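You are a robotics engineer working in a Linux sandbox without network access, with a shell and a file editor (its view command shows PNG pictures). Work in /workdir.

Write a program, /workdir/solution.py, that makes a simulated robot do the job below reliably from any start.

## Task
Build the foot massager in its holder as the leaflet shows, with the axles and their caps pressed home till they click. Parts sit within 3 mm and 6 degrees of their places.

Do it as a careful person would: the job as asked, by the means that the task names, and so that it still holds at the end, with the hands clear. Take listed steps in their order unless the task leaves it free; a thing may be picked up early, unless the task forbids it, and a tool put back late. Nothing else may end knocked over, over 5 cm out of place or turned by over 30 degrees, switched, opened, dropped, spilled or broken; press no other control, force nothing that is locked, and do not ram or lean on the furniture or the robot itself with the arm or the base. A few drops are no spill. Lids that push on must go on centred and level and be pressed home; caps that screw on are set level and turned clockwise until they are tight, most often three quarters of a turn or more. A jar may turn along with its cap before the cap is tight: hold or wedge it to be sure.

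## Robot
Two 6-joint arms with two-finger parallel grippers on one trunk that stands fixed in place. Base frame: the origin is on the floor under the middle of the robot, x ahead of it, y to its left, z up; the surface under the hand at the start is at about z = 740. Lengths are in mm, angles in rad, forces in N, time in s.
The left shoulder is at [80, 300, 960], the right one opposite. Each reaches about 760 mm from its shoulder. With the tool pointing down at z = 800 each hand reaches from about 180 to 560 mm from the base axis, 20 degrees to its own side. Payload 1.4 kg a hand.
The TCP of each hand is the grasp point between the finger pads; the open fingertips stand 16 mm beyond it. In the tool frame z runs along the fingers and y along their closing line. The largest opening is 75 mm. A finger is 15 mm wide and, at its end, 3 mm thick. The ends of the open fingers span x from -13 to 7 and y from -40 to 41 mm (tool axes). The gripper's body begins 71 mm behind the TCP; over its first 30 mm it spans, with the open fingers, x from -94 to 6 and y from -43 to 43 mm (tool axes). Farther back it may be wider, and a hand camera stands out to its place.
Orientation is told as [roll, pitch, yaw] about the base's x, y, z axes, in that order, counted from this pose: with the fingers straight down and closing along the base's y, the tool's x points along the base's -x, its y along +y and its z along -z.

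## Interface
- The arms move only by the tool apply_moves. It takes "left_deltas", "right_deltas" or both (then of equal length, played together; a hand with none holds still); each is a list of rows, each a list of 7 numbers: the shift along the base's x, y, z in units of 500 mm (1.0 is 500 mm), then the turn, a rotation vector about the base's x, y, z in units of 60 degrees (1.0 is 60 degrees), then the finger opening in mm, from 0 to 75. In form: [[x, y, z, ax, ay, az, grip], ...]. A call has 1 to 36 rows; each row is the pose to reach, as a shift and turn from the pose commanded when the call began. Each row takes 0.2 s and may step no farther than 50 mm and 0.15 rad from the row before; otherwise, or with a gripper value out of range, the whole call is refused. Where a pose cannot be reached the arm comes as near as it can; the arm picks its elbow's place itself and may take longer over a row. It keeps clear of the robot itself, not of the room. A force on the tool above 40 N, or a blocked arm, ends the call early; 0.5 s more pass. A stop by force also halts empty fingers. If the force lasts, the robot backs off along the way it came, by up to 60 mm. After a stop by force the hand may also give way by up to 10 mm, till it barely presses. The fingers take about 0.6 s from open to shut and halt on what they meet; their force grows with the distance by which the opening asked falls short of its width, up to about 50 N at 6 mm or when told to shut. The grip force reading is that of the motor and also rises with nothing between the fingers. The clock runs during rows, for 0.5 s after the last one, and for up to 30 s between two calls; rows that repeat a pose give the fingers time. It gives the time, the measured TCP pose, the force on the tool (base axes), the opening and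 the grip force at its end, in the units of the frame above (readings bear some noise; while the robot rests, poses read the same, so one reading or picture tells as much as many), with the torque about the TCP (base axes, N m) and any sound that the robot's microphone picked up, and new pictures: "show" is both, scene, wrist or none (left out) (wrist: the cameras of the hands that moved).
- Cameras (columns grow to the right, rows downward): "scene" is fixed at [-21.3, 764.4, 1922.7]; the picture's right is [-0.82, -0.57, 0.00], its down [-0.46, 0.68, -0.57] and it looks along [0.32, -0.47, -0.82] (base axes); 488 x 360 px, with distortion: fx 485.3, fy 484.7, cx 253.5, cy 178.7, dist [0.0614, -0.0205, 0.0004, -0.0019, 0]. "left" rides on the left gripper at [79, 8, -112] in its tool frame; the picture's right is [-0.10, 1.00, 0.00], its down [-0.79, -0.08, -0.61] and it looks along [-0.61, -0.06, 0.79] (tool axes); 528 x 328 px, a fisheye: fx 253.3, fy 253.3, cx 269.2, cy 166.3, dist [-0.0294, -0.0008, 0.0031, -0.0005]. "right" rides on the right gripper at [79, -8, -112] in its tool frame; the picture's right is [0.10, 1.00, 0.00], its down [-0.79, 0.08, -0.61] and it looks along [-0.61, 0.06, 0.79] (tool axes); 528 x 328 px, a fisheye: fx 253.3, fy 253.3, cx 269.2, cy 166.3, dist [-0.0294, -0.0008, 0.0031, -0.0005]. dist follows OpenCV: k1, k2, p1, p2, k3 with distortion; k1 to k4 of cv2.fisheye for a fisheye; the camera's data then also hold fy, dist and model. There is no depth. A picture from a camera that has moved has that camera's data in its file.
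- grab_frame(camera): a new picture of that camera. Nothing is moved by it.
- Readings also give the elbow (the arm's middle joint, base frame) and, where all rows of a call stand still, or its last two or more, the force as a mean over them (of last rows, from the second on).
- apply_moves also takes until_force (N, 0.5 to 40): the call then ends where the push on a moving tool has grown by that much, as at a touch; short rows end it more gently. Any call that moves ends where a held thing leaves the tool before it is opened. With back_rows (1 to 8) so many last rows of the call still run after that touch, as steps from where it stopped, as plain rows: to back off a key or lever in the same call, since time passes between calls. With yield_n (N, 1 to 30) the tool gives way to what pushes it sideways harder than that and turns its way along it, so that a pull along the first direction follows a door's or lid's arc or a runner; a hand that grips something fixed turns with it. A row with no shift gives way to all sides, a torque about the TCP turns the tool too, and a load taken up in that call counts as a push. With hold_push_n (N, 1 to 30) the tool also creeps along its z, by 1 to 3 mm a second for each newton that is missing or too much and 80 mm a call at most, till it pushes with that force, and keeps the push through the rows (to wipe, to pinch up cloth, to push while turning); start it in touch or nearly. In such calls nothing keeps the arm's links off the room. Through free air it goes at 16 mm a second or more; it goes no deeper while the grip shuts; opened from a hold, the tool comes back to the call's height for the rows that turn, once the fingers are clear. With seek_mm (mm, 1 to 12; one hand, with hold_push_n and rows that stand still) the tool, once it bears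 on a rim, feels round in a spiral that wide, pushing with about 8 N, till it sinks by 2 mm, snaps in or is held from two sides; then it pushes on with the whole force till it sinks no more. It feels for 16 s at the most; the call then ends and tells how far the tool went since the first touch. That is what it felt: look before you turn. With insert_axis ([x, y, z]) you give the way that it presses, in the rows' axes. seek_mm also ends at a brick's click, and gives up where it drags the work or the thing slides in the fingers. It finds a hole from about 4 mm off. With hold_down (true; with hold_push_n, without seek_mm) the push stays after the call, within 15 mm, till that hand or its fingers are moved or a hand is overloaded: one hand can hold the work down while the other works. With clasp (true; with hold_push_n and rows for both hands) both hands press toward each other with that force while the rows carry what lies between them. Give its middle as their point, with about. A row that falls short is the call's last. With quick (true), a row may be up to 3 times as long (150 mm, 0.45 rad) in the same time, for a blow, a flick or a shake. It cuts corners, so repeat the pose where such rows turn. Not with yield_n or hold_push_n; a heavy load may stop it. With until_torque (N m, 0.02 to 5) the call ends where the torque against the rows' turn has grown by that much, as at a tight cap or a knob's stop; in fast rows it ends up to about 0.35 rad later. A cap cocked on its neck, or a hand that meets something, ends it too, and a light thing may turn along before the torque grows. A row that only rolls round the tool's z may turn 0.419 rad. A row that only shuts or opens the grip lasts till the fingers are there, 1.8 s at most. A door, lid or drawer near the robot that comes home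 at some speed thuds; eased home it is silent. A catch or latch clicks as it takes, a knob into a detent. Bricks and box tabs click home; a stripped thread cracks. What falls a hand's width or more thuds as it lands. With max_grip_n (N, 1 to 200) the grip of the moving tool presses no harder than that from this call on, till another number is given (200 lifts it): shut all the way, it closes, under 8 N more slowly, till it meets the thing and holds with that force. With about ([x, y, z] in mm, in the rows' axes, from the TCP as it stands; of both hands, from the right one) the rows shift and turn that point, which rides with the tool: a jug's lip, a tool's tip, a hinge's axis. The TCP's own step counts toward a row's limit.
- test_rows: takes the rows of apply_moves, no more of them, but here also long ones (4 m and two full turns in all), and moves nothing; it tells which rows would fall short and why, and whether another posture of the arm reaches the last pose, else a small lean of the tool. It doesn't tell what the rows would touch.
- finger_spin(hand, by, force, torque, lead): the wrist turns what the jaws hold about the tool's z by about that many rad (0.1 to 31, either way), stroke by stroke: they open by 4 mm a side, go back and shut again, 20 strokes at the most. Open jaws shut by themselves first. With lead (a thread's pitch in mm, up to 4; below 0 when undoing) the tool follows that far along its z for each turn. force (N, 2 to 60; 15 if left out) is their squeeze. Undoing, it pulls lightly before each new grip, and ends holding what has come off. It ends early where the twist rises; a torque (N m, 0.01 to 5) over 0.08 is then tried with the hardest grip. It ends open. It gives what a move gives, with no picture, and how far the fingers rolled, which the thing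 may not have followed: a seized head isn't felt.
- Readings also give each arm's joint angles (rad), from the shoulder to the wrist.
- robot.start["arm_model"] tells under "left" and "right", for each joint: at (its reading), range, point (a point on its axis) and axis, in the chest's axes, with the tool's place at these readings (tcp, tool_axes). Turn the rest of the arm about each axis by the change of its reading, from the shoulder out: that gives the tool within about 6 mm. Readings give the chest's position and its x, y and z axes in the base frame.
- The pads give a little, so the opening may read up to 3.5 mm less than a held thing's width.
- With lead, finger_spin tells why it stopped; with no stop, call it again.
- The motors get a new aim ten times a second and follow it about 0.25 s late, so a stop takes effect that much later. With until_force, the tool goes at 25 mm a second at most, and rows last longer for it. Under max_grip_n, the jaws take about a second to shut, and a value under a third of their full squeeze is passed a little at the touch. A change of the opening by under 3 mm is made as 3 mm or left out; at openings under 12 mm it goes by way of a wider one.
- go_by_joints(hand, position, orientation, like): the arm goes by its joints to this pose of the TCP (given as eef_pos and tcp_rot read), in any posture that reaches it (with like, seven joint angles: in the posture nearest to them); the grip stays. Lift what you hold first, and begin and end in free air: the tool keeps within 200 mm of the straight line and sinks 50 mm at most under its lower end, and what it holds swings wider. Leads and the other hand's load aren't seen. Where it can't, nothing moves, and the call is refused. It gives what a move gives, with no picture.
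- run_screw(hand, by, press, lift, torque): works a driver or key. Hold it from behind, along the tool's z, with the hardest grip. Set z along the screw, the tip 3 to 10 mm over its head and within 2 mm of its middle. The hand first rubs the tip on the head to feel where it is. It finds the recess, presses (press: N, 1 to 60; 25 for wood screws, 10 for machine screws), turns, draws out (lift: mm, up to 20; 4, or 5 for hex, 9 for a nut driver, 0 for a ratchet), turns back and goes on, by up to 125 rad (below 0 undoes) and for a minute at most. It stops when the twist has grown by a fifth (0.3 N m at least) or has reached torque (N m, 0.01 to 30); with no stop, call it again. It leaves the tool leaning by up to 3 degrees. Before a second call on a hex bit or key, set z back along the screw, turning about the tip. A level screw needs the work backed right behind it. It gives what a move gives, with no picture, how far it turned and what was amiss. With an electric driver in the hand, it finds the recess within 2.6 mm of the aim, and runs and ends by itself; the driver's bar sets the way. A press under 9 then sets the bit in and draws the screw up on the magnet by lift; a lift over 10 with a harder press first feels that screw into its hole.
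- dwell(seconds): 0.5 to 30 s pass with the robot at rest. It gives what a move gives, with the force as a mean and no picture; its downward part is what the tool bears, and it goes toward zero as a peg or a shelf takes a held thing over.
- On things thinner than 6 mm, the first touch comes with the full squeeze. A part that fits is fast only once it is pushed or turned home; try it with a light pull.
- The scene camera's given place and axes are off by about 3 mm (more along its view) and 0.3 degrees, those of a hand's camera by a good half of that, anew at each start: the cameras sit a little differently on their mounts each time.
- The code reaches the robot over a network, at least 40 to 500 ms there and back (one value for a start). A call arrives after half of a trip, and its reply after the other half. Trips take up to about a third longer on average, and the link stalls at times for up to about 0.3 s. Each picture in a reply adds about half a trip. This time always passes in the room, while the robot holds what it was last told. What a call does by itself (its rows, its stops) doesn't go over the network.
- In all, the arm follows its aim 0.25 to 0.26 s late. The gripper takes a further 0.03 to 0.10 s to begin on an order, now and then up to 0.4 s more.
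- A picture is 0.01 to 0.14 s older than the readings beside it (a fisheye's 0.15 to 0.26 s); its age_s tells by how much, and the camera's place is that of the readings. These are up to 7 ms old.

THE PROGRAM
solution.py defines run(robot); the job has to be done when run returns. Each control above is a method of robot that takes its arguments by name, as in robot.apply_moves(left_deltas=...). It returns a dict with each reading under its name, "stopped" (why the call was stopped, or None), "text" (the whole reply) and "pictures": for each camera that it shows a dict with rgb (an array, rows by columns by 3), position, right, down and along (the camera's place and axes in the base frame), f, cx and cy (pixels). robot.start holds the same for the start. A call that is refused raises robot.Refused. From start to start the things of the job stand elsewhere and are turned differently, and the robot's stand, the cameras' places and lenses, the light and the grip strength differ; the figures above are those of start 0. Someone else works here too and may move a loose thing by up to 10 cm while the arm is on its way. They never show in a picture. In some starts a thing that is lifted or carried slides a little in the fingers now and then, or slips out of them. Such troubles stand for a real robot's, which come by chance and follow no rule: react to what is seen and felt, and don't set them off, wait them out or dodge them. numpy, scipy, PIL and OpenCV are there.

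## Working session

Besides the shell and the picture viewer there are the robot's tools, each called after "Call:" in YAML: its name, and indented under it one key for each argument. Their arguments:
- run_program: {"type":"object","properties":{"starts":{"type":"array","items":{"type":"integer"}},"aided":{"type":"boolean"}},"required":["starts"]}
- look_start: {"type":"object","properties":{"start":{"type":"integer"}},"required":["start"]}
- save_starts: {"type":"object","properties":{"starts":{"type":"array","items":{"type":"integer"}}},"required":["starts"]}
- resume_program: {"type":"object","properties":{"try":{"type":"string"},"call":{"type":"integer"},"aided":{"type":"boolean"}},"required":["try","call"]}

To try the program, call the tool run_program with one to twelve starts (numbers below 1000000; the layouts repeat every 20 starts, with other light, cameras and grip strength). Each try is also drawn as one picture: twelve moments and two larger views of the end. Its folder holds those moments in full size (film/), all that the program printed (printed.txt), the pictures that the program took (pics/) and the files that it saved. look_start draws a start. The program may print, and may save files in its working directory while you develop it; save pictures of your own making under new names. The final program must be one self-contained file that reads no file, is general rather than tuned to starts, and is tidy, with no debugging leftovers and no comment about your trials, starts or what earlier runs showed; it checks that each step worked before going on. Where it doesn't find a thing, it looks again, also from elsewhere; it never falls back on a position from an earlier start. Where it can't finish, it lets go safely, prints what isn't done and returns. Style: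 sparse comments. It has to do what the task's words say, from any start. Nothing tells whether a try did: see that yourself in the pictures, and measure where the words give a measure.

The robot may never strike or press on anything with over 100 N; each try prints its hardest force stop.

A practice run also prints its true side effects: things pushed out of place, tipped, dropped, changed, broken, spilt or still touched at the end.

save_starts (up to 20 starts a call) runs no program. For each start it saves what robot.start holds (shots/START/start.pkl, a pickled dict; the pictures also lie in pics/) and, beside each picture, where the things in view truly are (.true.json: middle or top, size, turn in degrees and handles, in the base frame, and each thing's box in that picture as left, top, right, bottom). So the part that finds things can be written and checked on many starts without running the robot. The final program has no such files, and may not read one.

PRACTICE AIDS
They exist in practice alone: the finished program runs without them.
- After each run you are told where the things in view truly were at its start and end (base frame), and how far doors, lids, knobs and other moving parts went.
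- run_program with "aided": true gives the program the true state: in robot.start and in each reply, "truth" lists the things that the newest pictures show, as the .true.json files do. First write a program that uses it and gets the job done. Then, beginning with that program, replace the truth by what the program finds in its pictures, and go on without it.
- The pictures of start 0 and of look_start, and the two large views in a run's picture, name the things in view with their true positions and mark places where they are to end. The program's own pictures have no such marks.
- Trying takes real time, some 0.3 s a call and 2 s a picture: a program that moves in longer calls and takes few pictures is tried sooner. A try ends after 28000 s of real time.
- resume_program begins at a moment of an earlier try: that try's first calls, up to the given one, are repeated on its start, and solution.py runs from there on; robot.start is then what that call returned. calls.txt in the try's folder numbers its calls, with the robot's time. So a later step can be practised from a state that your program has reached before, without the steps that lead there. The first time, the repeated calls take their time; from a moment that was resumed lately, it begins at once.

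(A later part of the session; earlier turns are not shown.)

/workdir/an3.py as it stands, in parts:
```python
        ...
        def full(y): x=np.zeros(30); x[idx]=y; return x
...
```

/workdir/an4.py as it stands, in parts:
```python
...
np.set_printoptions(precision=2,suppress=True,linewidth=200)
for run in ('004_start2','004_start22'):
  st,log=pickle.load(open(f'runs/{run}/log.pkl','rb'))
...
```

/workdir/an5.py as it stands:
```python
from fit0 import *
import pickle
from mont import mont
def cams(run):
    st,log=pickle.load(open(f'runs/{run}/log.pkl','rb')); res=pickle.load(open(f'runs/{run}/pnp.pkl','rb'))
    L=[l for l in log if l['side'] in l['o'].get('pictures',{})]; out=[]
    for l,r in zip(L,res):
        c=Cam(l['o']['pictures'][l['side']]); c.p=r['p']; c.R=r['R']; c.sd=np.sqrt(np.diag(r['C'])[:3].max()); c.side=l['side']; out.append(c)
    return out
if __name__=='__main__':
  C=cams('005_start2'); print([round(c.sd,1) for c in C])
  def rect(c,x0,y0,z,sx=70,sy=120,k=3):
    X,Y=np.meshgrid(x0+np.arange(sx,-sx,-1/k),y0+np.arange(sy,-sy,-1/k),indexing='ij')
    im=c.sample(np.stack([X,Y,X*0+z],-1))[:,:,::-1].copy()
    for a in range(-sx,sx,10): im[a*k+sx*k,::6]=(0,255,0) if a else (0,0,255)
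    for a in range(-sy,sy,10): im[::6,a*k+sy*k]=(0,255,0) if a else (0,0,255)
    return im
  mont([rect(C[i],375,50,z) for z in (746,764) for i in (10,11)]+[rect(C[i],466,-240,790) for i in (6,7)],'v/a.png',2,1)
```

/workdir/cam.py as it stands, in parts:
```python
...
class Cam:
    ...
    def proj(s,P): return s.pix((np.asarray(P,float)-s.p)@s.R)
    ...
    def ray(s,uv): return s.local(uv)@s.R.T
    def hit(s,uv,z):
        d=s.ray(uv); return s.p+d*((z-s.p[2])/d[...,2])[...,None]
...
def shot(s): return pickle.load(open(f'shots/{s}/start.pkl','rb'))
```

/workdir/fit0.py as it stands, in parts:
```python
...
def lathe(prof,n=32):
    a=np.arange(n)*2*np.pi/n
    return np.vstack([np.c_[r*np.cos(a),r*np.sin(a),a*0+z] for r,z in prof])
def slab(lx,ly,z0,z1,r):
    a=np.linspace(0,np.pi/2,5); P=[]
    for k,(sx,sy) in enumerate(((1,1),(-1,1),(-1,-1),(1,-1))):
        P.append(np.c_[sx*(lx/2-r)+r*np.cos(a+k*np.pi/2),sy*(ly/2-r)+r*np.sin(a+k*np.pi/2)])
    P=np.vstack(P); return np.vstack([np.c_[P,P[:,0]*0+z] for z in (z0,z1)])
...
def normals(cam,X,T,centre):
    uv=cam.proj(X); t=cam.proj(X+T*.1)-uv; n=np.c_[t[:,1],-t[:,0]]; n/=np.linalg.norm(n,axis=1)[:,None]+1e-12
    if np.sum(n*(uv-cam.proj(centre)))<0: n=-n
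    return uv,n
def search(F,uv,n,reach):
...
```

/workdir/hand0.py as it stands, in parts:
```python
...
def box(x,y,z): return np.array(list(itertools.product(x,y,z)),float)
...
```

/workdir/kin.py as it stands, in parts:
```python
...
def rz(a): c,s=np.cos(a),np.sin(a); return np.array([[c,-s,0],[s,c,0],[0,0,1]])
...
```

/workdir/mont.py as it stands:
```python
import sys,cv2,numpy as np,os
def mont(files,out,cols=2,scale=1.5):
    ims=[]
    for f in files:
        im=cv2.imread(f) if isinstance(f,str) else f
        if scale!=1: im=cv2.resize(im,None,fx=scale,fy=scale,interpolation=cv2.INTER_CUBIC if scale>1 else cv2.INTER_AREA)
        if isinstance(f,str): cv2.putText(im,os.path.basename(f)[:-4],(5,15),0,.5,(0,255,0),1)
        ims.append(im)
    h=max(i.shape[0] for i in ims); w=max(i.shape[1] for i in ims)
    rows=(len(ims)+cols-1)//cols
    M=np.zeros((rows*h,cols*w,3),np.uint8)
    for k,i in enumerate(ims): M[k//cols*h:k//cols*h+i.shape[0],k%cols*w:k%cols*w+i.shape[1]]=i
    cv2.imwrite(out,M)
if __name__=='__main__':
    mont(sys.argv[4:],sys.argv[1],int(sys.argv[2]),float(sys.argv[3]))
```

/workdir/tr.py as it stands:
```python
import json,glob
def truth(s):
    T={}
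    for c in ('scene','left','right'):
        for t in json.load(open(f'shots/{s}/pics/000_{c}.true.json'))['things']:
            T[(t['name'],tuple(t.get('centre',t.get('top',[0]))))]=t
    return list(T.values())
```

View /workdir/v/a.png

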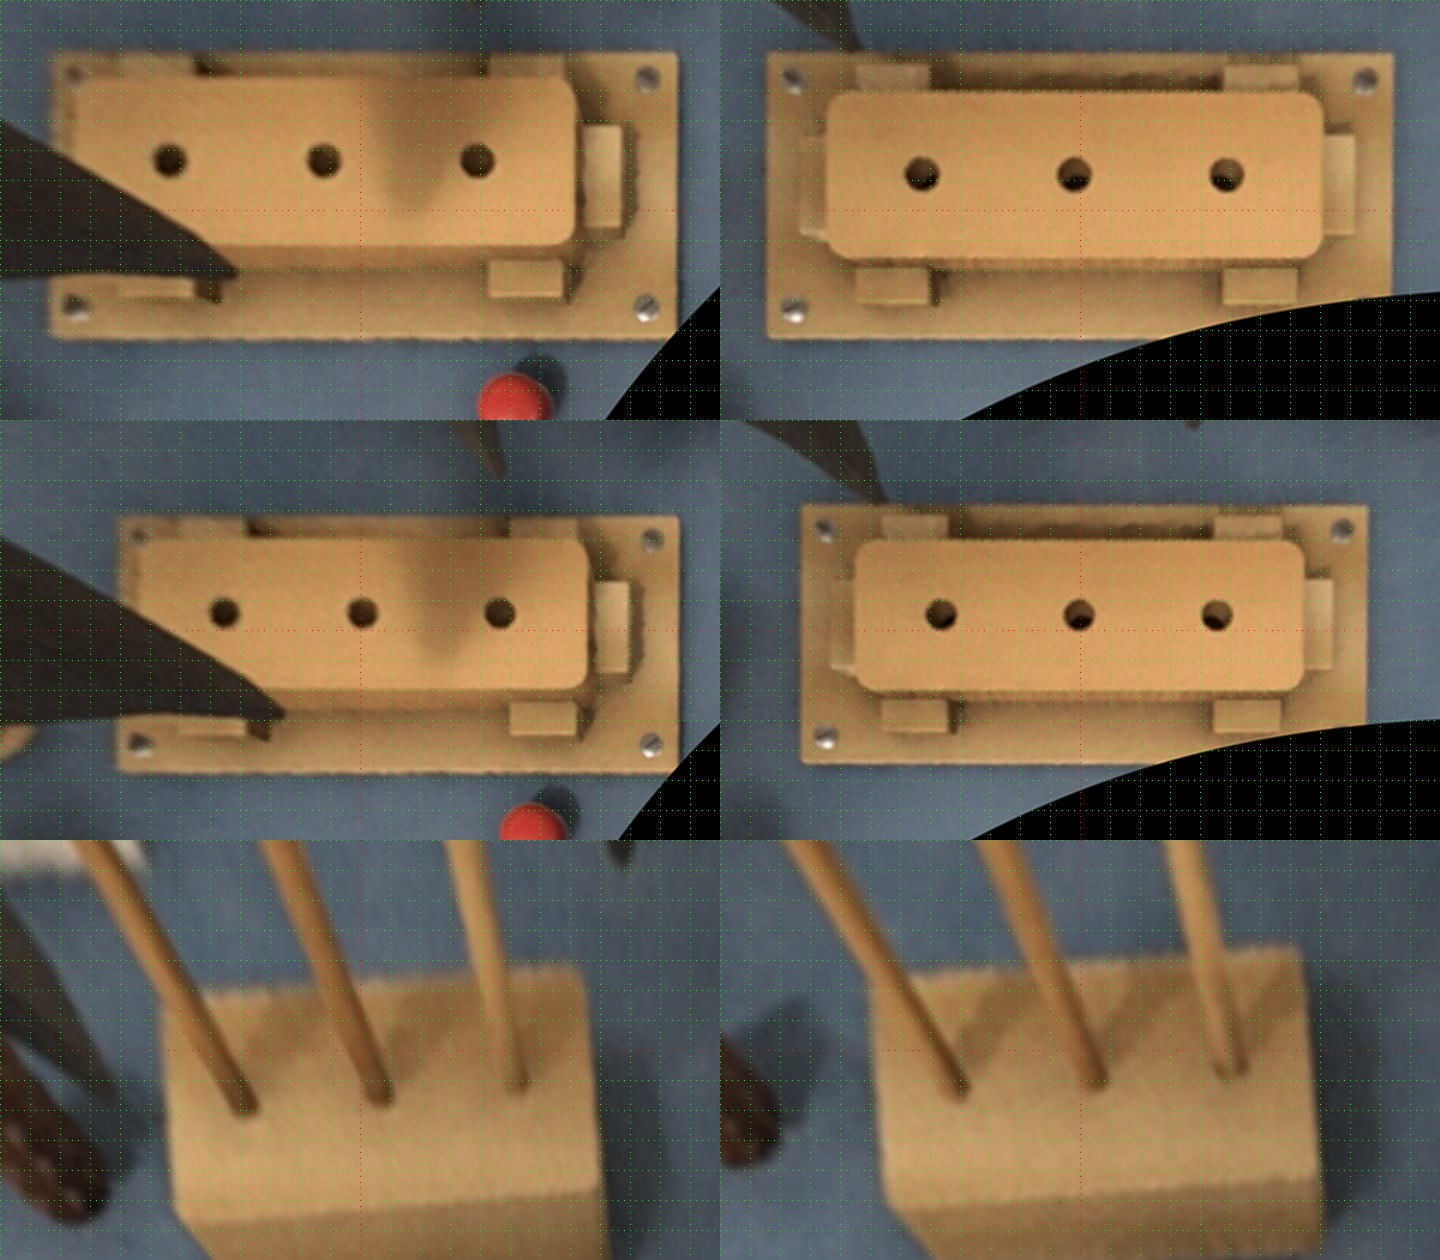

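```bash
cd /workdir; cat > an6.py <<'E'
from an5 import *
np.set_printoptions(precision=2,suppress=True,linewidth=200)
C=[c for r in ('005_start2','004_start2','004_start22') for c in cams(r) if c.sd<2.2]
print(len(C))
for c in C:
    img=c.rgb.astype(float); c.F=img[...,0]-img[...,2]; c.ch=cv2.GaussianBlur((c.F/(img[...,0]+img[...,2]+20)).astype(np.float32),(0,0),1.2); c.L=img[...,0]
def outl(P,C,f,step=3):
    d=P-C; m=d.mean(0); m/=np.linalg.norm(m)
    u=np.cross(m,[.3,.5,.81]); u/=np.linalg.norm(u); v=np.cross(m,u)
    z=np.maximum(d@m,1); xy=np.c_[d@u/z,d@v/z]
    i=cv2.convexHull((xy*1000).astype(np.float32),returnPoints=False)[:,0]; i=np.r_[i,i[0]]
    s=np.r_[0,np.cumsum(np.linalg.norm(np.diff(xy[i],axis=0),axis=1))]*f
    t=np.arange(0,s[-1],step)
    return lambda Q,dt=0: np.stack([np.interp((t+dt)%s[-1],s,Q[i,k]) for k in range(3)],1)
def fit(name,S,x,mode='warm',far=450,reaches=(8,6,4,3,2,2)):
    x=np.array(x,float)
    for reach in reaches:
        J=[];r=[]
        for c in C:
            P=S(x); d=P.mean(0)-c.p
            if d@c.R[:,2]<.6*np.linalg.norm(d) or np.linalg.norm(d)>far: continue
            at=outl(P,c.p,253); X=at(P); uv,n=normals(c,X,at(P,1)-at(P,-1),P.mean(0))
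            s,b=search({'warm':c.F,'hole':-c.L,'lum':c.L}[mode],uv,n,reach)
            q=uv+(s[:,None]+2.5)*n; q2=uv+(s[:,None]-2.5)*n; m=lambda I,q: map_coordinates(I,[q[:,1],q[:,0]],order=0)
            ok=(b>8)&{'warm':(m(c.ch,q)<-.04)&(m(c.ch,q2)>.15),'hole':m(c.ch,q)>.25,'lum':(m(c.ch,q)<-.04)&(b>30)&(m(c.ch,q2)<.2)}[mode]
            if not ok.any(): continue
            J.append(np.stack([((c.proj(at(S(x+e*.05)))-uv)*n).sum(1)*20 for e in np.eye(len(x))],1)[ok]); r.append(s[ok])
        J=np.vstack(J); r=np.concatenate(r); dx=np.zeros(len(x))
        for it in range(5):
            w=1/(1+((r-J@dx)/max(.7,reach/3))**2); dx=np.linalg.solve(J.T@(J*w[:,None])+np.eye(len(x))*.05,J.T@(w*r))
        x+=dx
    print(name,x,len(r),'rms %.2f'%np.sqrt(np.average((r-J@dx)**2,weights=w))); return x
put=lambda P,x,y,a=0: P@rz(np.radians(a)).T+[x,y,740]
fit('plate x y yaw lx ly h',lambda v: put(slab(v[3],v[4],0,v[5],.5),*v[:3]),[380,48,90,208,95,6])
for k in (-1,0,1): fit('hole x y z r',lambda v: put(lathe([(v[3],v[2])]),*v[:2]),[380,50+46*k,24,5.5],'hole',300,(3,2,2,2))
fit('stand',lambda v: put(slab(v[3],v[4],0,v[5],2),*v[:3]),[466,-240,-85,144,76,43])
c=C[10]; p=c.hit(np.array([316.,36]),750); print(p)
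fit('cap x y r h rtop hshoulder',lambda v: put(lathe([(v[2]-.5,0),(v[2],1),(v[2],v[5]),(v[4]+(v[2]-v[4])*.7,v[5]+(v[3]-v[5])*.7),(v[4],v[3])]),*v[:2]),[p[0],p[1],11,16,6,12],far=260)
for nm,p in (('ribbed',(278,-350)),('ribbed',(355,207)),('knob',(317,-273)),('knob',(291,-122))):
    fit(nm+' x y r rend ch h',lambda v: put(lathe([(v[3],0),(v[2],v[4]),(v[2],v[5]-v[4]),(v[3],v[5])]),*v[:2]),[*p,18,15,3,42],far=260)
    fit('   hole',lambda v: put(lathe([(v[3],v[2])]),*v[:2]),[*p,42,6],'hole',260,(3,2,2))
fit('end',lambda v: put(slab(v[3],v[4],0,v[5],v[6]),*v[:3]),[230,378,-90,150,50,18,7])
fit('rail',lambda v: put(slab(v[3],v[4],0,v[5],v[6]),*v[:3]),[242,-3,-91,150,50,14,7])
for k in (-1,0,1): fit('rail hole x y z r',lambda v: put(lathe([(v[3],v[2])]),*v[:2]),[242,-3+46*k,14,5.5],'hole',300,(3,2,2,2))
for k in (-1,0,1): fit('end hole x y z r',lambda v: put(lathe([(v[3],v[2])]),*v[:2]),[230,378+46*k,18,5.5],'hole',300,(3,2,2,2))
def leaf(v):
    a=np.radians(v[5]); P=np.array([[0,-v[3]/2,v[6]],[0,v[3]/2,v[6]],[v[4]*np.cos(a),v[3]/2,v[6]+v[4]*np.sin(a)],[v[4]*np.cos(a),-v[3]/2,v[6]+v[4]*np.sin(a)]]); return put(P,*v[:3])
fit('leaf x y yaw w l ang z0',leaf,[595,100,2,420,297,55,2],'lum',800,(14,14,10,8,6,4,3,2,2))
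E
python3 an6.py
```

```text
71
plate x y yaw lx ly h [380.62  49.8   89.97 209.12  94.79   5.51] 3611 rms 0.21
hole x y z r [380.63   3.81  23.61   4.93] 90 rms 0.27
hole x y z r [380.75  49.72  23.69   4.93] 72 rms 0.28
hole x y z r [380.78  96.02  23.26   4.91] 77 rms 0.30
stand [ 466.22 -240.2   -85.56  149.21   79.73   39.51] 1572 rms 0.29
[343.27  74.14 750.  ]
cap x y r h rtop hshoulder [360.42  79.47  28.36  16.     6.    15.71] 9 rms 0.33
ribbed x y r rend ch h [ 279.15 -350.39   18.99   16.98    3.1    39.59] 190 rms 0.27
   hole [ 279.06 -350.47   39.66    5.52] 106 rms 0.32
ribbed x y r rend ch h [354.69 206.95  18.88  15.33   4.01  41.59] 94 rms 0.15
   hole [354.87 207.04  40.3    5.4 ] 43 rms 0.26
knob x y r rend ch h [ 317.68 -272.84   18.32   16.05    5.5    40.08] 191 rms 0.37
   hole [ 317.03 -272.96   40.53    5.5 ] 123 rms 0.31
knob x y r rend ch h [ 291.23 -122.34   17.6    15.11    4.42   41.81] 163 rms 0.35
   hole [ 290.81 -122.01   41.04    5.53] 46 rms 0.28
end [230.22 377.93 -89.83 150.66  50.27  17.77   7.55] 140 rms 0.18
rail [242.02  -2.92 -91.15 150.25  50.59  13.81   8.57] 1029 rms 0.18
rail hole x y z r [240.89 -48.86  14.25   5.07] 67 rms 0.19
rail hole x y z r [242.13  -2.75  13.8    5.16] 98 rms 0.23
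rail hole x y z r [243.08  43.35  13.69   5.19] 100 rms 0.21
end hole x y z r [230.59 331.75  17.55   5.4 ] 34 rms 0.23
end hole x y z r [230.35 377.82  17.46   5.44] 33 rms 0.15
end hole x y z r [229.92 423.99  17.93   5.37] 25 rms 0.13
leaf x y yaw w l ang z0 [610.41  91.33   2.19 421.83 297.59  61.55   1.11] 2901 rms 0.27
```

```bash
cd /workdir; sed -e '/^fit(/d' -e '/^for k in/d' -e '/^for nm/,+2d' -e '/^c=C/d' an6.py > an6b.py; cat >> an6b.py <<'E'
fit('cap x y r h rtop hshoulder',lambda v: put(lathe([(v[2]-.5,0),(v[2],1),(v[2],v[5]),(v[4]+(v[2]-v[4])*.7,v[5]+(v[3]-v[5])*.7),(v[4],v[3])]),*v[:2]),[317,0,11,16,6,12],far=260)
fit('cap x y r h rtop hshoulder',lambda v: put(lathe([(v[2]-.5,0),(v[2],1),(v[2],v[5]),(v[4]+(v[2]-v[4])*.7,v[5]+(v[3]-v[5])*.7),(v[4],v[3])]),*v[:2]),[375,-262,11,16,6,12],far=260)
E
python3 an6b.py; python3 -c "
from hand0 import *
ims=[]
for s in (0,7,8,6,3,2):
    c=Cam(shot(s)['pictures']['scene']); im=cv2.resize((255*(c.rgb[:,:,::-1]/255.)**.6).astype(np.uint8),None,fx=1.3,fy=1.3,interpolation=cv2.INTER_CUBIC)
    B=box((-110,130),(-420,420),(860,890))
    for i in range(8):
        for b in (1,2,4):
            if not i&b: cv2.polylines(im,[((c.proj(np.linspace(B[i],B[i|b],20))+.5)*1.3).astype(np.int32)],False,(0,255,0),1)
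    ims.append(im)
mont(ims,'v/a.png',3,1)
"
```

```text
71
cap x y r h rtop hshoulder [309.05  -1.48  10.88  13.34   7.01   9.94] 16 rms 0.10
cap x y r h rtop hshoulder [ 370.92 -267.58   23.12   10.02    5.55   -3.66] 11 rms 0.26
```

View /workdir/v/a.png

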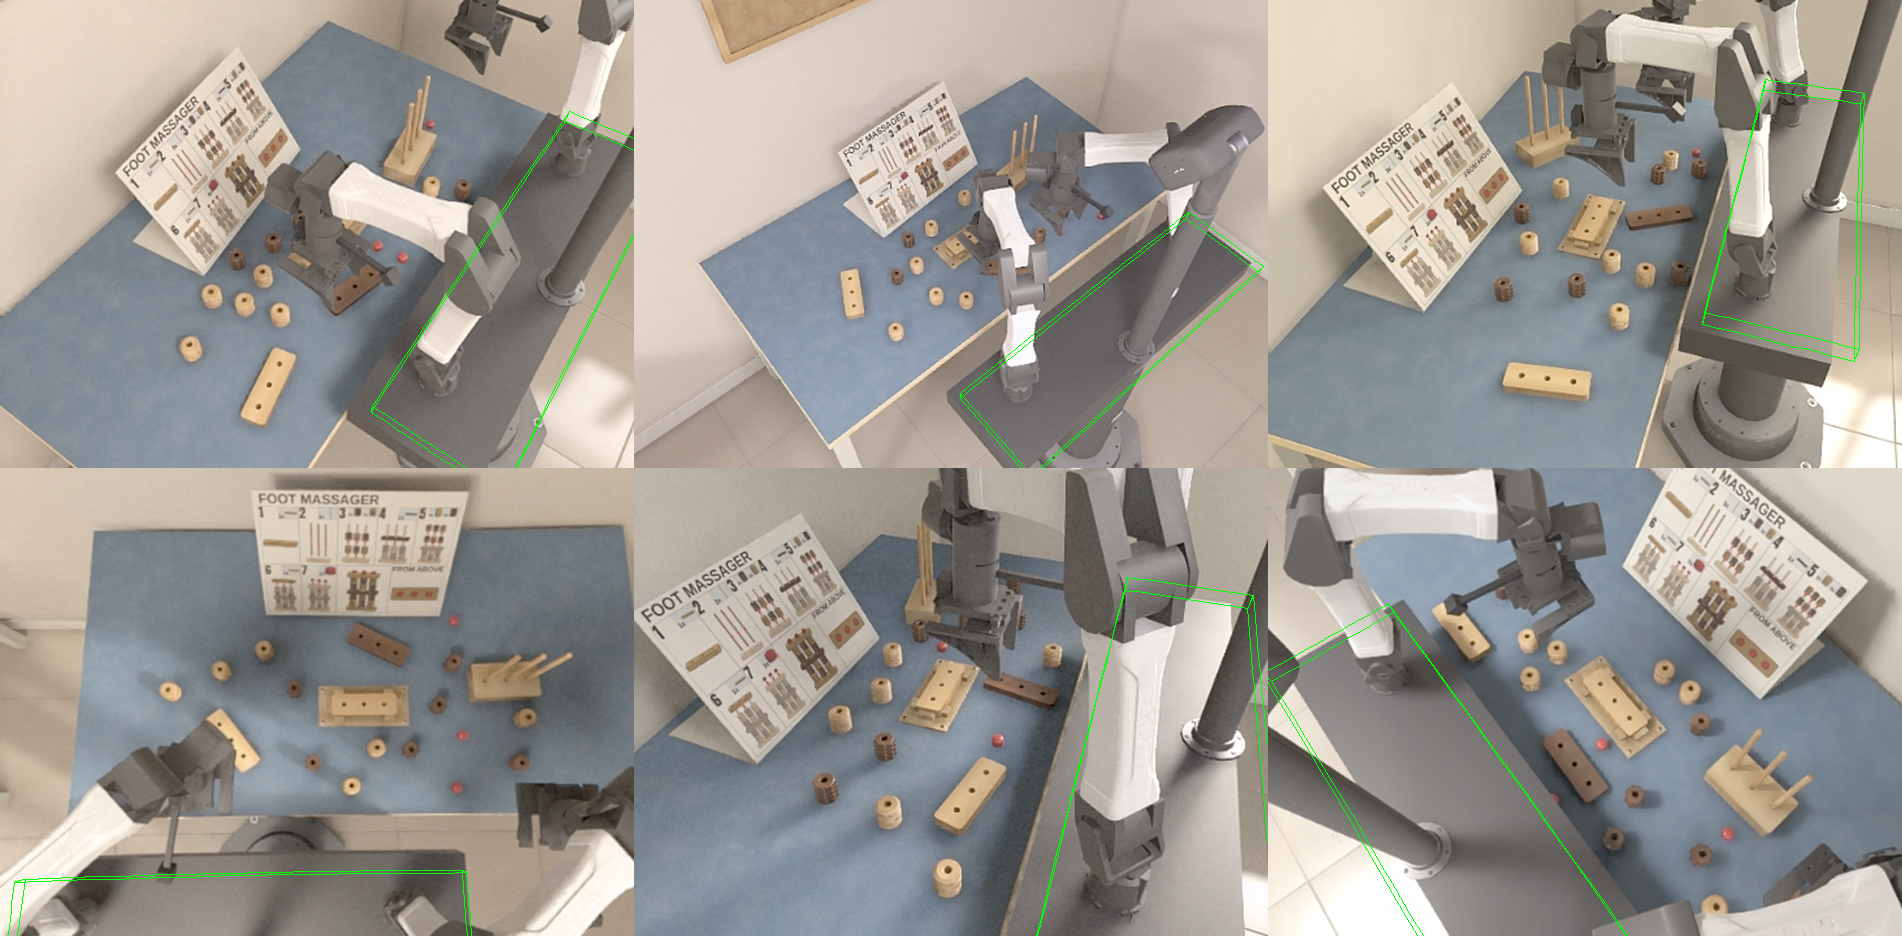

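```bash
cd /workdir; sed -i -e 's/\[317,0,11/[309,-1.5,11/' -e 's/\[375,-262,11/[381,-270,11/' -e 's/s\[:,None\]+2.5/s[:,None]+4/' an6b.py; python3 an6b.py; python3 -c "
from cam import *
def tri(obs):
    A=0;b=0
    for s,u in obs:
        c=Cam(shot(s)['pictures']['scene']); d=c.ray(np.array(u)/1.3-.5); M=np.eye(3)-np.outer(d,d); A=A+M; b=b+M@c.p
    return np.linalg.solve(A,b)
p=tri([(0,(349,412)),(7,(314,400)),(8,(412,328)),(2,(136,132))]); print(p)
c=Cam(shot(8)['pictures']['scene']); print(c.hit(np.array([563,365])/1.3-.5,p[2]), [c.proj(p-[0,0,h])*1.3 for h in (30,40,50,60)])
"
```

```text
71
cap x y r h rtop hshoulder [309.17  -1.36  10.98  13.71   6.3    8.96] 50 rms 0.16
cap x y r h rtop hshoulder [ 384.44 -274.25   10.67   14.59    4.83   10.63] 88 rms 0.24
[159.12074438 439.10282617 852.49930747]
[-77.50875435 432.67480061 852.49930747] [array([412.46078367, 342.37456278]), array([411.96300031, 346.10464324]), array([411.47136727, 349.79090812]), array([410.98576422, 353.43416478])]
```

```bash
cd /workdir
python3 -c "
from cam import *
from tr import *
from scipy.ndimage import map_coordinates
np.set_printoptions(precision=2,suppress=True,linewidth=220)
def f(c): c=np.array(c,float); return np.array([c.mean(),(c[0]-c[2])/(c[0]+c[2]+20),(c[0]-c[1])/(c[0]+c[1]+20)])
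for s in range(20):
    d=shot(s); T=truth(s); c=Cam(d['pictures']['scene']); im=c.rgb.astype(float)
    m=im[...,2]>im[...,0]+5; row=[f(np.median(im[m],0))]
    for k in ('ribbed','knobbed'):
        uv=c.proj(np.array([t['centre'] for t in T if k in t['name']])).round().astype(int); uv=uv[(uv[:,0]>0)&(uv[:,0]<487)&(uv[:,1]>0)&(uv[:,1]<359)]
        row.append(f(np.median(im[uv[:,1],uv[:,0]],0)))
    for side in ('left','right'):
        im=d['pictures'][side]['rgb'].astype(float); m=im[...,2]>im[...,0]+5
        row+=[f(np.median(im[m],0))[:2],f(im[280:300,220:300].mean((0,1)))[:2]]
    print(s,*row)
"
```

```text
0 [91.   -0.1  -0.05] [148.5    0.36   0.15] [55.5   0.26  0.14] [84.   -0.12] [48.06  0.07] [72.67 -0.12] [44.82  0.06]
1 [84.33 -0.12 -0.06] [78.33  0.33  0.15] [45.5   0.26  0.16] [86.67 -0.13] [35.34  0.05] [66.33 -0.14] [44.07  0.05]
2 [87.   -0.13 -0.07] [126.83   0.33   0.13] [52.67  0.11  0.05] [100.33  -0.1 ] [45.15  0.09] [79.67 -0.09] [39.86  0.1 ]
3 [86.67 -0.12 -0.06] [93.33  0.33  0.14] [42.17  0.18  0.11] [93.67 -0.13] [80.32  0.05] [78.  -0.1] [49.12  0.09]
4 [57.67 -0.1  -0.05] [66.5   0.32  0.15] [27.17  0.3   0.2 ] [81.33 -0.1 ] [37.37  0.1 ] [87.   -0.08] [49.6   0.12]
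5 [72.67 -0.14 -0.08] [136.     0.29   0.11] [45.    0.22  0.15] [86.33 -0.14] [55.45  0.04] [84.   -0.09] [47.62  0.1 ]
6 [73.67 -0.09 -0.05] [86.33  0.4   0.17] [25.33  0.4   0.21] [81.67 -0.09] [41.77  0.11] [76.   -0.09] [60.45  0.1 ]
7 [99.67 -0.14 -0.06] [152.17   0.29   0.14] [75.5   0.17  0.11] [96.   -0.14] [42.5   0.07] [75.   -0.15] [36.45  0.05]
8 [96.   -0.1  -0.06] [126.83   0.34   0.14] [47.83  0.27  0.14] [91.33 -0.15] [57.58  0.04] [85.   -0.11] [51.93  0.08]
9 [85.   -0.12 -0.07] [89.    0.44  0.17] [48.33  0.3   0.17] [79.   -0.11] [39.06  0.08] [77.67 -0.1 ] [50.62  0.11]
10 [87.33 -0.14 -0.07] [125.83   0.31   0.13] [49.33  0.29  0.16] [100.    -0.15] [54.32  0.03] [96.33 -0.13] [43.11  0.07]
11 [81.67 -0.14 -0.08] [115.67   0.27   0.12] [52.83  0.24  0.14] [88.67 -0.15] [51.33  0.03] [89.   -0.12] [51.16  0.05]
12 [93.33 -0.08 -0.04] [176.17   0.31   0.14] [73.17  0.16  0.09] [103.    -0.12] [54.5   0.08] [105.67  -0.13] [56.71  0.06]
13 [84.33 -0.1  -0.06] [119.5    0.35   0.15] [52.33  0.28  0.15] [89.  -0.1] [50.44  0.08] [59.33 -0.07] [23.88  0.12]
14 [73.33 -0.11 -0.06] [83.33  0.37  0.15] [51.17  0.29  0.15] [77.33 -0.16] [33.14  0.04] [77.67 -0.14] [44.98  0.05]
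15 [83.67 -0.1  -0.06] [110.67   0.36   0.15] [13.33  0.5   0.3 ] [90.33 -0.15] [41.58  0.04] [65.33 -0.09] [31.68  0.11]
16 [92.   -0.07 -0.06] [121.67   0.41   0.16] [74.33  0.42  0.22] [74.   -0.11] [28.51  0.1 ] [94.67 -0.09] [77.45  0.13]
17 [112.67  -0.12  -0.08] [125.83   0.37   0.15] [63.83  0.21  0.08] [113.67  -0.1 ] [51.05  0.08] [117.    -0.13] [65.23  0.08]
18 [79.67 -0.11 -0.06] [130.83   0.29   0.13] [59.5   0.35  0.18] [76.67 -0.12] [49.19  0.06] [74.33 -0.13] [40.84  0.05]
19 [71.   -0.07 -0.04] [83.67  0.44  0.2 ] [53.5   0.34  0.19] [94.33 -0.08] [43.96  0.1 ] [100.67  -0.09] [85.84  0.13]
```

```bash
mkdir -p /workdir/src; cd /workdir/src; cat > 10_geometry.py <<'E'
"""Builds the foot massager: axles, rollers, rail, rollers, end board and caps, as the leaflet shows."""
import itertools

import cv2
import numpy as np
from scipy.spatial.transform import Rotation

TABLE = 740.0
UP = np.array([0.0, 0.0, 1.0])
DOWN = np.diag([-1.0, 1.0, -1.0])


class Trouble(Exception):
    """A step did not work."""


def norm(v):
    return np.linalg.norm(v, axis=-1)


def unit(v):
    return v / (norm(v)[..., None] + 1e-12)


def turn(axis, angle):
    c, s = np.cos(angle), np.sin(angle)
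    rot = np.zeros(np.shape(angle) + (3, 3))
    i, j = (axis + 1) % 3, (axis + 2) % 3
    rot[..., axis, axis] = 1
    rot[..., i, i] = rot[..., j, j] = c
    rot[..., j, i], rot[..., i, j] = s, -s
    return rot


def spin(vector):
    return Rotation.from_rotvec(vector).as_matrix()


def pose(place, rot=np.eye(3)):
    place = np.asarray(place, float)
    out = np.zeros(np.broadcast_shapes(place.shape[:-1], rot.shape[:-2]) + (4, 4))
    out[..., :3, :3], out[..., :3, 3], out[..., 3, 3] = rot, place, 1
    return out


def inverse(frame):
    return np.linalg.inv(frame)


def carry(frame, points):
    return np.asarray(points, float) @ np.swapaxes(frame[..., :3, :3], -1, -2) + (
        frame[..., None, :3, 3] if frame.ndim > 2 else frame[:3, 3])


def bump(frame, step):
    """The frame shifted by step[:3] and turned about its own origin by step[3:]."""
    step = np.asarray(step, float)
    return pose(frame[..., :3, 3] + step[..., :3], spin(step[..., 3:]) @ frame[..., :3, :3])


def shifted(frame, shift):
    return pose(frame[..., :3, 3] + shift, frame[..., :3, :3])


def gap(frame, other):
    """The step that bumps other onto frame."""
    rot = frame[..., :3, :3] @ np.swapaxes(other[..., :3, :3], -1, -2)
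    return np.concatenate([frame[..., :3, 3] - other[..., :3, 3], Rotation.from_matrix(rot).as_rotvec()], -1)


def standing(x, y, yaw=0.0, z=TABLE):
    return pose(np.stack(np.broadcast_arrays(x, y, z), -1), turn(2, yaw))


def heading(frame):
    return np.arctan2(frame[..., 1, 0], frame[..., 0, 0])


def lean(frame):
    return np.degrees(np.arccos(np.clip(frame[..., 2, 2], -1, 1)))


def tool(yaw, tilt):
    """Fingers leaning from straight down toward the heading yaw by tilt, their closing line level."""
    return turn(2, yaw) @ turn(1, -np.radians(tilt)) @ DOWN


def grid(*axes):
    return np.array(list(itertools.product(*axes)), float)


def lathe(profile, n=32):
    a = np.arange(n) * 2 * np.pi / n
    return np.vstack([np.c_[r * np.cos(a), r * np.sin(a), np.full(n, z)] for r, z in profile])


def slab(length, width, bottom, top, corner):
    a = np.concatenate([np.linspace(0.001, 1.57, 5) + k * np.pi / 2 for k in range(4)])
    way = np.c_[np.cos(a), np.sin(a)]
    rim = np.sign(way) * [length / 2 - corner, width / 2 - corner] + corner * way
    return np.vstack([np.c_[rim, np.full(len(rim), z)] for z in (bottom, top)])


E
cat > 20_shapes.py <<'E'
# Each kind has its origin in the middle of its underside. A block is (half length, half width, corner, bottom, top).
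PITCH, STAND_PITCH = 46.0, 48.0
BASE_TOP, AXLE_LENGTH, AXLE_DEPTH = 23.7, 224.0, 14.0
LEAFLET_SLOPE = turn(1, -np.radians(61.6))


class Kind:
    def __init__(self, name, family, hulls, block, holes=(), colour="wood"):
        self.name, self.family, self.hulls, self.block, self.colour = name, family, hulls, block, colour
        self.holes = [lathe([(radius, z)]) + [x, 0, 0] for x, z, radius in holes]
        self.height = block[4]


def three_holes(z, radius):
    return [(k * PITCH, z, radius) for k in (-1, 0, 1)]


RIBBED = Kind("ribbed roller", "roller", [lathe([(15.5, 0.6), (18.9, 3.8), (18.9, 38.0), (15.5, 41.6)])],
              (19, 19, 19, 0, 42), [(0, 40.5, 5.5)])
KNOBBED = Kind("knobbed roller", "roller", [lathe([(15.3, 0.4), (18.0, 5.0), (18.0, 37.0), (15.3, 41.6)])],
               (19, 19, 19, 0, 42), [(0, 40.7, 5.5)])
END = Kind("end board", "board", [slab(150.3, 50.2, 0, 17.8, 8)], (75, 25, 8, 0, 18), three_holes(17.7, 5.3))
RAIL = Kind("middle rail", "board", [slab(150.3, 50.2, 0, 13.8, 8)], (75, 25, 8, 0, 14), three_holes(13.8, 5.2))
CAP = Kind("cap", "cap", [lathe([(10.3, 0), (10.9, 1), (10.9, 9.5), (9.5, 12.7), (5.5, 14)])],
           (11, 11, 11, 0, 14), colour="red")
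AXLE = Kind("axle", "axle", [lathe([(3.3, 0), (5, 2), (5, AXLE_LENGTH - 2), (3.3, AXLE_LENGTH)])],
            (5, 5, 5, 0, AXLE_LENGTH))
HOLDER = Kind("holder", "holder", [slab(209.1, 94.8, 0, 5.6, 0.5), slab(150, 50, 6, BASE_TOP, 8)],
              (105, 48, 1, 0, 24), three_holes(BASE_TOP, 5.1))
STAND = Kind("axle stand", "stand", [slab(149.5, 79.8, 0, 39.7, 2)], (75, 40, 1, 0, 40))
LEAFLET = Kind("leaflet", "leaflet", [grid((0, 297.5), (-211, 211), (0,)) @ LEAFLET_SLOPE.T + UP],
               (149, 211, 1, -6, 2), colour="white")
STOCK = {"holder": 1, "stand": 1, "board": 2, "roller": 12, "cap": 3}
SHADES = {"roller": (KNOBBED, RIBBED), "board": (RAIL, END)}


def hand_hulls(opening):
    """Fingers and gripper body in the tool frame."""
    hulls = [grid((-94, 8), (-46, 46), (-101, -66))]
    for side in (-1, 1):
        tip, waist, root = (grid((x, 7), (side * opening / 2, side * (opening / 2 + thick)), depths)
                            for x, thick, depths in ((-9, 3, (16,)), (-25, 8, (-12,)), (-92, 30, (-56, -68))))
        hulls += [np.vstack([tip, waist]), np.vstack([waist, root])]
    return hulls


def hand_balls(opening, sign):
    """Spheres (x, y, z, radius) that cover the hand in the tool frame."""
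    balls = []
    for z, far, radius in ((13.5, -9, 2.5), (9, -11, 2.5), (4, -14, 3), (-2, -18, 3.5), (-9, -23, 4.5), (-18, -33, 6),
                           (-29, -48, 8), (-42, -66, 11), (-56, -90, 14)):
        for x in np.linspace(far + radius, 7 - radius, int((7 - far) / radius / 1.5)):
            balls += [(x, side * (opening / 2 + radius), z, radius) for side in (-1, 1)]
    balls += [(x, y, -80, 15) for x in np.linspace(-81, -7, 6) for y in np.linspace(-32, 32, 5)]
    balls += [(-72, y, -105, 22) for y in (-20, 0, 20)] + [(-44, 0, z, 33) for z in (-105, -130, -155, -180)]
    balls += [(x, -8 * sign, -123, 8) for x in range(-5, 80, 12)] + [(87, -8 * sign, -122, 18)]
    return np.array(balls)


def kind_balls(kind):
    half, width, _, bottom, top = kind.block
    if kind.family == "board":
        points, radius = grid(np.linspace(-66, 66, 12), np.linspace(-16, 16, 4), (top / 2,)), 9
    else:
        radius = min(width, top / 2)
        points = grid((0,), (0,), np.linspace(radius, top - radius, int(top / radius / 1.5)))
        if kind is CAP:
            points = lathe([(4, 7)], 6)
    return np.c_[points, np.full(len(points), radius)]


def block_distance(points, block):
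    half, width, corner, bottom, top = block
    flat = np.abs(points[..., :2]) - [half - corner, width - corner]
    side = norm(np.maximum(flat, 0)) + np.minimum(flat.max(-1), 0) - corner
    over = np.abs(points[..., 2] - (top + bottom) / 2) - (top - bottom) / 2
    return np.hypot(np.maximum(side, 0), np.maximum(over, 0)) + np.minimum(np.maximum(side, over), 0)


E
cat > 30_camera.py <<'E'
def outline(hull, eye, spacing):
    """Points along the contour of a convex body seen from eye, and the outward directions there."""
    rays = hull - eye
    along = unit(rays.mean(0))
    u = unit(np.cross(along, [0.3, 0.5, 0.81]))
    flat = rays @ np.c_[u, np.cross(along, u)] / np.maximum(rays @ along, 1)[:, None]
    order = cv2.convexHull((flat * 1000).astype(np.float32), returnPoints=False)[:, 0]
    order = np.r_[order, order[0]]
    way = np.r_[0, np.cumsum(norm(np.diff(unit(rays[order]), axis=0)))]
    marks = np.linspace(0, way[-1], max(10, int(way[-1] / spacing)), endpoint=False)

    def at(s):
        return np.stack([np.interp(s % way[-1], way, hull[order, k]) for k in range(3)], 1)

    points = at(marks)
    outward = unit(np.cross(at(marks + 0.003) - at(marks - 0.003), points - eye))
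    return points, outward * np.sign(np.sum(outward * (points - hull.mean(0))))


class View:
    """One picture: its lens, its place on its mount and its pixels sorted by colour."""

    def __init__(self, picture, mount, offset):
        self.mount, self.offset, self.frame = mount, offset, None
        self.focal = np.array([picture["f"], picture.get("fy", picture["f"])])
        self.centre = np.array([picture["cx"], picture["cy"]])
        self.dist = np.r_[picture.get("dist", []), np.zeros(5)]
        self.fisheye = picture.get("model") == "fisheye"
        rgb = np.asarray(picture["rgb"], np.float32)
        self.shape = rgb.shape[:2]
        cloth = rgb[rgb[..., 2] > rgb[..., 0] + 4]
        cloth = np.median(cloth, 0) if len(cloth) > 2000 else np.array([76.0, 88.0, 101.0])
        balance = np.array([66.0, 86.0, 106.0]) / cloth
        self.rgb = rgb * np.clip(balance / balance[1], [0.78, 1, 1], [1, 1, 1.2]).astype(np.float32)
        self.light = self.rgb.mean(2)
        self.warmth = self.rgb[..., 0] - self.rgb[..., 2]
        red, green, blue = cv2.split(cv2.GaussianBlur(self.rgb, (0, 0), 0.7))
        warm = (red - blue) / (red + blue + 12)
        rows, cols = np.indices(self.shape)
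        self.valid = np.hypot(cols - self.centre[0], rows - self.centre[1]) < (262 if self.fisheye else 1e4)
        self.blue = (warm < -0.09) & self.valid
        self.wood = (warm > 0.11) & self.valid
        self.red = self.wood & (red - green > 0.32 * (red + green + 12))
        self.white = (warm > -0.09) & (warm < 0.15) & (green > 0.9 * cloth[1]) & self.valid

    @property
    def eye(self):
        return self.frame[:3, 3]

    def project(self, points):
        v = (points - self.eye) @ self.frame[:3, :3]
        k = self.dist
        if self.fisheye:
            r = np.hypot(v[..., 0], v[..., 1]) + 1e-9
            t = np.minimum(np.arctan2(r, v[..., 2]), 1.6)
            s = t * t
            flat = v[..., :2] * (t * (1 + s * (k[0] + s * (k[1] + s * (k[2] + s * k[3])))) / r)[..., None]
        else:
            x, y = np.moveaxis(np.clip(v[..., :2] / np.maximum(v[..., 2:], 1), -1.2, 1.2), -1, 0)
            s = x * x + y * y
            g = 1 + s * (k[0] + s * (k[1] + s * k[4]))
            flat = np.stack([x * g + 2 * k[2] * x * y + k[3] * (s + 2 * x * x),
                             y * g + 2 * k[3] * x * y + k[2] * (s + 2 * y * y)], -1)
        return flat * self.focal + self.centre

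    def on_plane(self, pixels, z):
        aim = np.array(pixels, float)
        for _ in range(5):
            flat = (aim - self.centre) / self.focal
            t = norm(flat)[..., None] + 1e-9
            rays = np.concatenate([flat * np.sin(t) / t, np.cos(t)] if self.fisheye else [flat, t / t], -1)
            rays = rays @ self.frame[:3, :3].T
            aim += pixels - self.project(self.eye + 100 * rays)
        return self.eye + rays * (z - self.eye[2]) / np.minimum(rays[..., 2:], -1e-3)

    def pick(self, image, pixels, outside=0):
        col, row = np.moveaxis(np.rint(pixels).astype(int), -1, 0)
        within = (col >= 0) & (row >= 0) & (col < self.shape[1]) & (row < self.shape[0])
        return np.where(within, image[row * within, col * within], outside)

    @staticmethod
    def smooth(image, pixels):
        pixels = pixels.astype(np.float32)
        return cv2.remap(image, pixels[..., 0], pixels[..., 1], cv2.INTER_LINEAR, borderMode=cv2.BORDER_REPLICATE)

    def covers(self, hull):
        middle = hull.mean(0)
        size = norm(hull - middle).max() / norm(middle - self.eye) * self.focal[0] * 1.3
        if unit(middle - self.eye) @ self.frame[:3, 2] < 0.05:
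            return False
        return bool(np.all(np.abs(self.project(middle) - self.centre) < self.centre + size + 20))

    def paint(self, image, hull, value, grow=0):
        rim = np.rint(self.project(outline(hull, self.eye, 0.012)[0]) * 8).astype(np.int32)
        cv2.fillPoly(image, [rim], value, shift=3)
        if grow:
            cv2.polylines(image, [rim], True, value, 2 * grow + 1, shift=3)

    def edges(self, pixels, normals, reach, look):
        """Along each normal, the offset of the best edge of that look, and whether there is one."""
        steps = np.arange(-int(reach) - 3, int(reach) + 3.1, 0.5)
        line = pixels[:, None] + steps[None, :, None] * normals[:, None]
        across = np.c_[-normals[:, 1], normals[:, 0]][:, None]
        light, warmth = (sum(self.smooth(image, line + k * across) for k in (-0.8, 0, 0.8)) / 3
                         for image in (self.light, self.warmth))
        rise = light[:, 7:-3] - light[:, 3:-7]
        rise = np.c_[rise[:, 1:], light[:, -3] - light[:, -7]] if False else light[:, 7:-3] - light[:, 3:-7]
        fall = warmth[:, 3:-7] - warmth[:, 7:-3]
        inner, outer, steps = line[:, :-10], line[:, 10:], steps[5:-5]
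        if look == "hole":
            strength = rise
            fits = (rise > 0.2 * light[:, 10:]) & (self.pick(self.wood, outer) > 0)
        elif look == "white":
            strength = -rise
            fits = (self.pick(self.white, inner) > 0) & (self.pick(self.blue, outer) > 0)
        else:
            strength = np.hypot(np.maximum(fall, 0), 0.45 * rise)
            own = self.red if look == "red" else self.wood
            fits = (self.pick(own, inner) > 0) & (self.pick(own | ~self.valid, outer, 1) == 0)
        a, b, c = strength[:, :-2], strength[:, 1:-1], strength[:, 2:]
        worth = (fits[:, 1:-1] & (b >= a) & (b >= c) & (b > 6)) * b * np.exp(-0.5 * (steps[1:-1] / reach) ** 2)
        best = np.arange(len(worth)), worth.argmax(1)
        fine = 0.25 * (a[best] - c[best]) / np.minimum(a[best] - 2 * b[best] + c[best], -1e-6)
        return steps[1:-1][best[1]] + np.clip(fine, -0.3, 0.3), worth[best] > 0


E
python3 - <<'E'
s=open('30_camera.py').read()
s=s.replace("        rise = np.c_[rise[:, 1:], light[:, -3] - light[:, -7]] if False else light[:, 7:-3] - light[:, 3:-7]\n","")
open('30_camera.py','w').write(s)
E
cat > 40_kinematics.py <<'E'
JOINT_LOW = np.array([-2.583, -1.536, 0.40, -1.536, 0.035, -2.059])
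JOINT_HIGH = np.array([3.019, 2.059, 3.054, 1.536, 3.107, 2.059])
JOINT_STIFFNESS = np.array([80.0, 80.0, 80.0, 10.0, 10.0, 10.0])
UPPER_ARM, FOREARM, WRIST, HAND = 264.0, np.array([245.0, 0, 60]), 74.0, np.array([44.0, 0, 166.3])

# What the motors do not tell: joint zeros, tool place and turn, base place and tilt, sag, and play.
FAULT_MEAN = np.r_[np.zeros(17), 0, 0, 0.010, 0.015, -0.003, -0.001, -0.001, -0.0035, -0.0035, -0.0035]
FAULT_SPREAD = np.r_[np.full(6, 0.035), np.full(3, 3.0), np.full(3, 0.015), np.full(3, 6.0), 0.015, 0.02,
                     0.002, 0.004, 0.015, 0.015, np.full(6, 0.002)]


class Linkage:
    """The kinematics of one arm, for any number of postures at once."""

    def __init__(self, sign):
        self.sign = sign
        self.base = np.array([60.0, -300.0 * sign, 960.0])
        self.faults = FAULT_MEAN.copy()

    def chain(self, q):
        """The tool pose that the motors read, a point on each joint's axis, and the axes."""
        q, s = np.moveaxis(q, -1, 0), self.sign
        waist = turn(2, s * q[0])
        upper = waist @ turn(1, q[1])
        fore = upper @ turn(1, q[2] - np.pi / 2)
        wrist = fore @ turn(1, q[3] - np.pi / 2)
        hand = wrist @ turn(0, -s * (q[4] - np.pi / 2))
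        rot = hand @ turn(2, -s * q[5]) @ DOWN
        links = [0 * waist[..., 0], 20 * waist[..., 0], UPPER_ARM * upper[..., 2], fore @ FOREARM,
                 -WRIST * wrist[..., 2], 0 * waist[..., 0]]
        points = self.base + np.cumsum(np.stack(links, -2), -2)
        axes = [s * waist[..., 2]] + [waist[..., 1]] * 3 + [-s * wrist[..., 0], -s * hand[..., 2]]
        return pose(points[..., 5, :] + rot @ HAND, rot), points, np.stack(axes, -2)

    def forward(self, q):
        return self.chain(q)[0]

    def jacobian(self, q):
        frame, points, axes = self.chain(q)
        return np.vstack([np.cross(axes, frame[:3, 3] - points).T, axes.T])

    def backward(self, frame):
        rot = frame[..., :3, :3]
        w = frame[..., :3, 3] - rot @ HAND - self.base
        waist = np.arctan2(w[..., 1], w[..., 0])
        m = turn(2, -waist) @ rot @ DOWN
        pitch = np.arctan2(m[..., 0, 2], m[..., 2, 2])
        out, high = norm(w[..., :2]) - 20 + WRIST * np.sin(pitch), w[..., 2] + WRIST * np.cos(pitch)
        fore = norm(FOREARM)
        bend = np.arccos(np.clip((out ** 2 + high ** 2 - UPPER_ARM ** 2 - fore ** 2) / (2 * UPPER_ARM * fore), -1, 1))
        shoulder = np.arctan2(out, high) - np.arctan2(fore * np.sin(bend), UPPER_ARM + fore * np.cos(bend))
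        elbow = bend + np.arctan2(FOREARM[2], FOREARM[0])
        return np.stack([self.sign * waist, shoulder, elbow, pitch + np.pi - shoulder - elbow,
                         np.pi / 2 + self.sign * np.arcsin(np.clip(m[..., 1, 2], -1, 1)),
                         -self.sign * np.arctan2(m[..., 1, 0], m[..., 1, 1])], -1)

    def weight(self, q):
        """The torque of the arm's own weight about each joint."""
        frame, points, axes = self.chain(q)
        masses = ((1.3, points[..., 1:3, :].mean(-2), 2), (1.0, points[..., 2:4, :].mean(-2), 3),
                  (0.45, points[..., 3, :], 3), (0.4, points[..., 4, :], 4),
                  (0.75, points[..., 4, :] + 70 * frame[..., :3, 2], 6))
        return sum((np.cross(at[..., None, :] - points, -9.81e-3 * mass * UP) * axes).sum(-1) * (np.arange(6) < joints)
                   for mass, at, joints in masses)

    def truly(self, q, play=0.0, faults=None):
        """Where the tool truly is at these readings; play tells the way that each joint last went."""
        f = self.faults if faults is None else faults
        sag = np.zeros(f.shape[:-1] + (6,))
        sag[..., 1:5] = f[..., 17:21]
        frame = self.forward(q + f[..., :6] + sag * self.weight(q) + f[..., 21:] * play)
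        footing = pose(self.base + f[..., 12:15], turn(0, f[..., 15]) @ turn(1, f[..., 16])) @ pose(-self.base)
        return footing @ frame @ pose(f[..., 6:9], spin(f[..., 9:12]))

    def posture(self, frame, play=0.0):
        """The readings at which the tool truly has this pose."""
        q = aim = self.backward(frame)
        for _ in range(4):
            q = q + aim - self.backward(self.truly(q, play))
        return q

    @staticmethod
    def leeway(q):
        return np.minimum(q - JOINT_LOW, JOINT_HIGH - q).min(-1)


E
```

```text
(no output)
```

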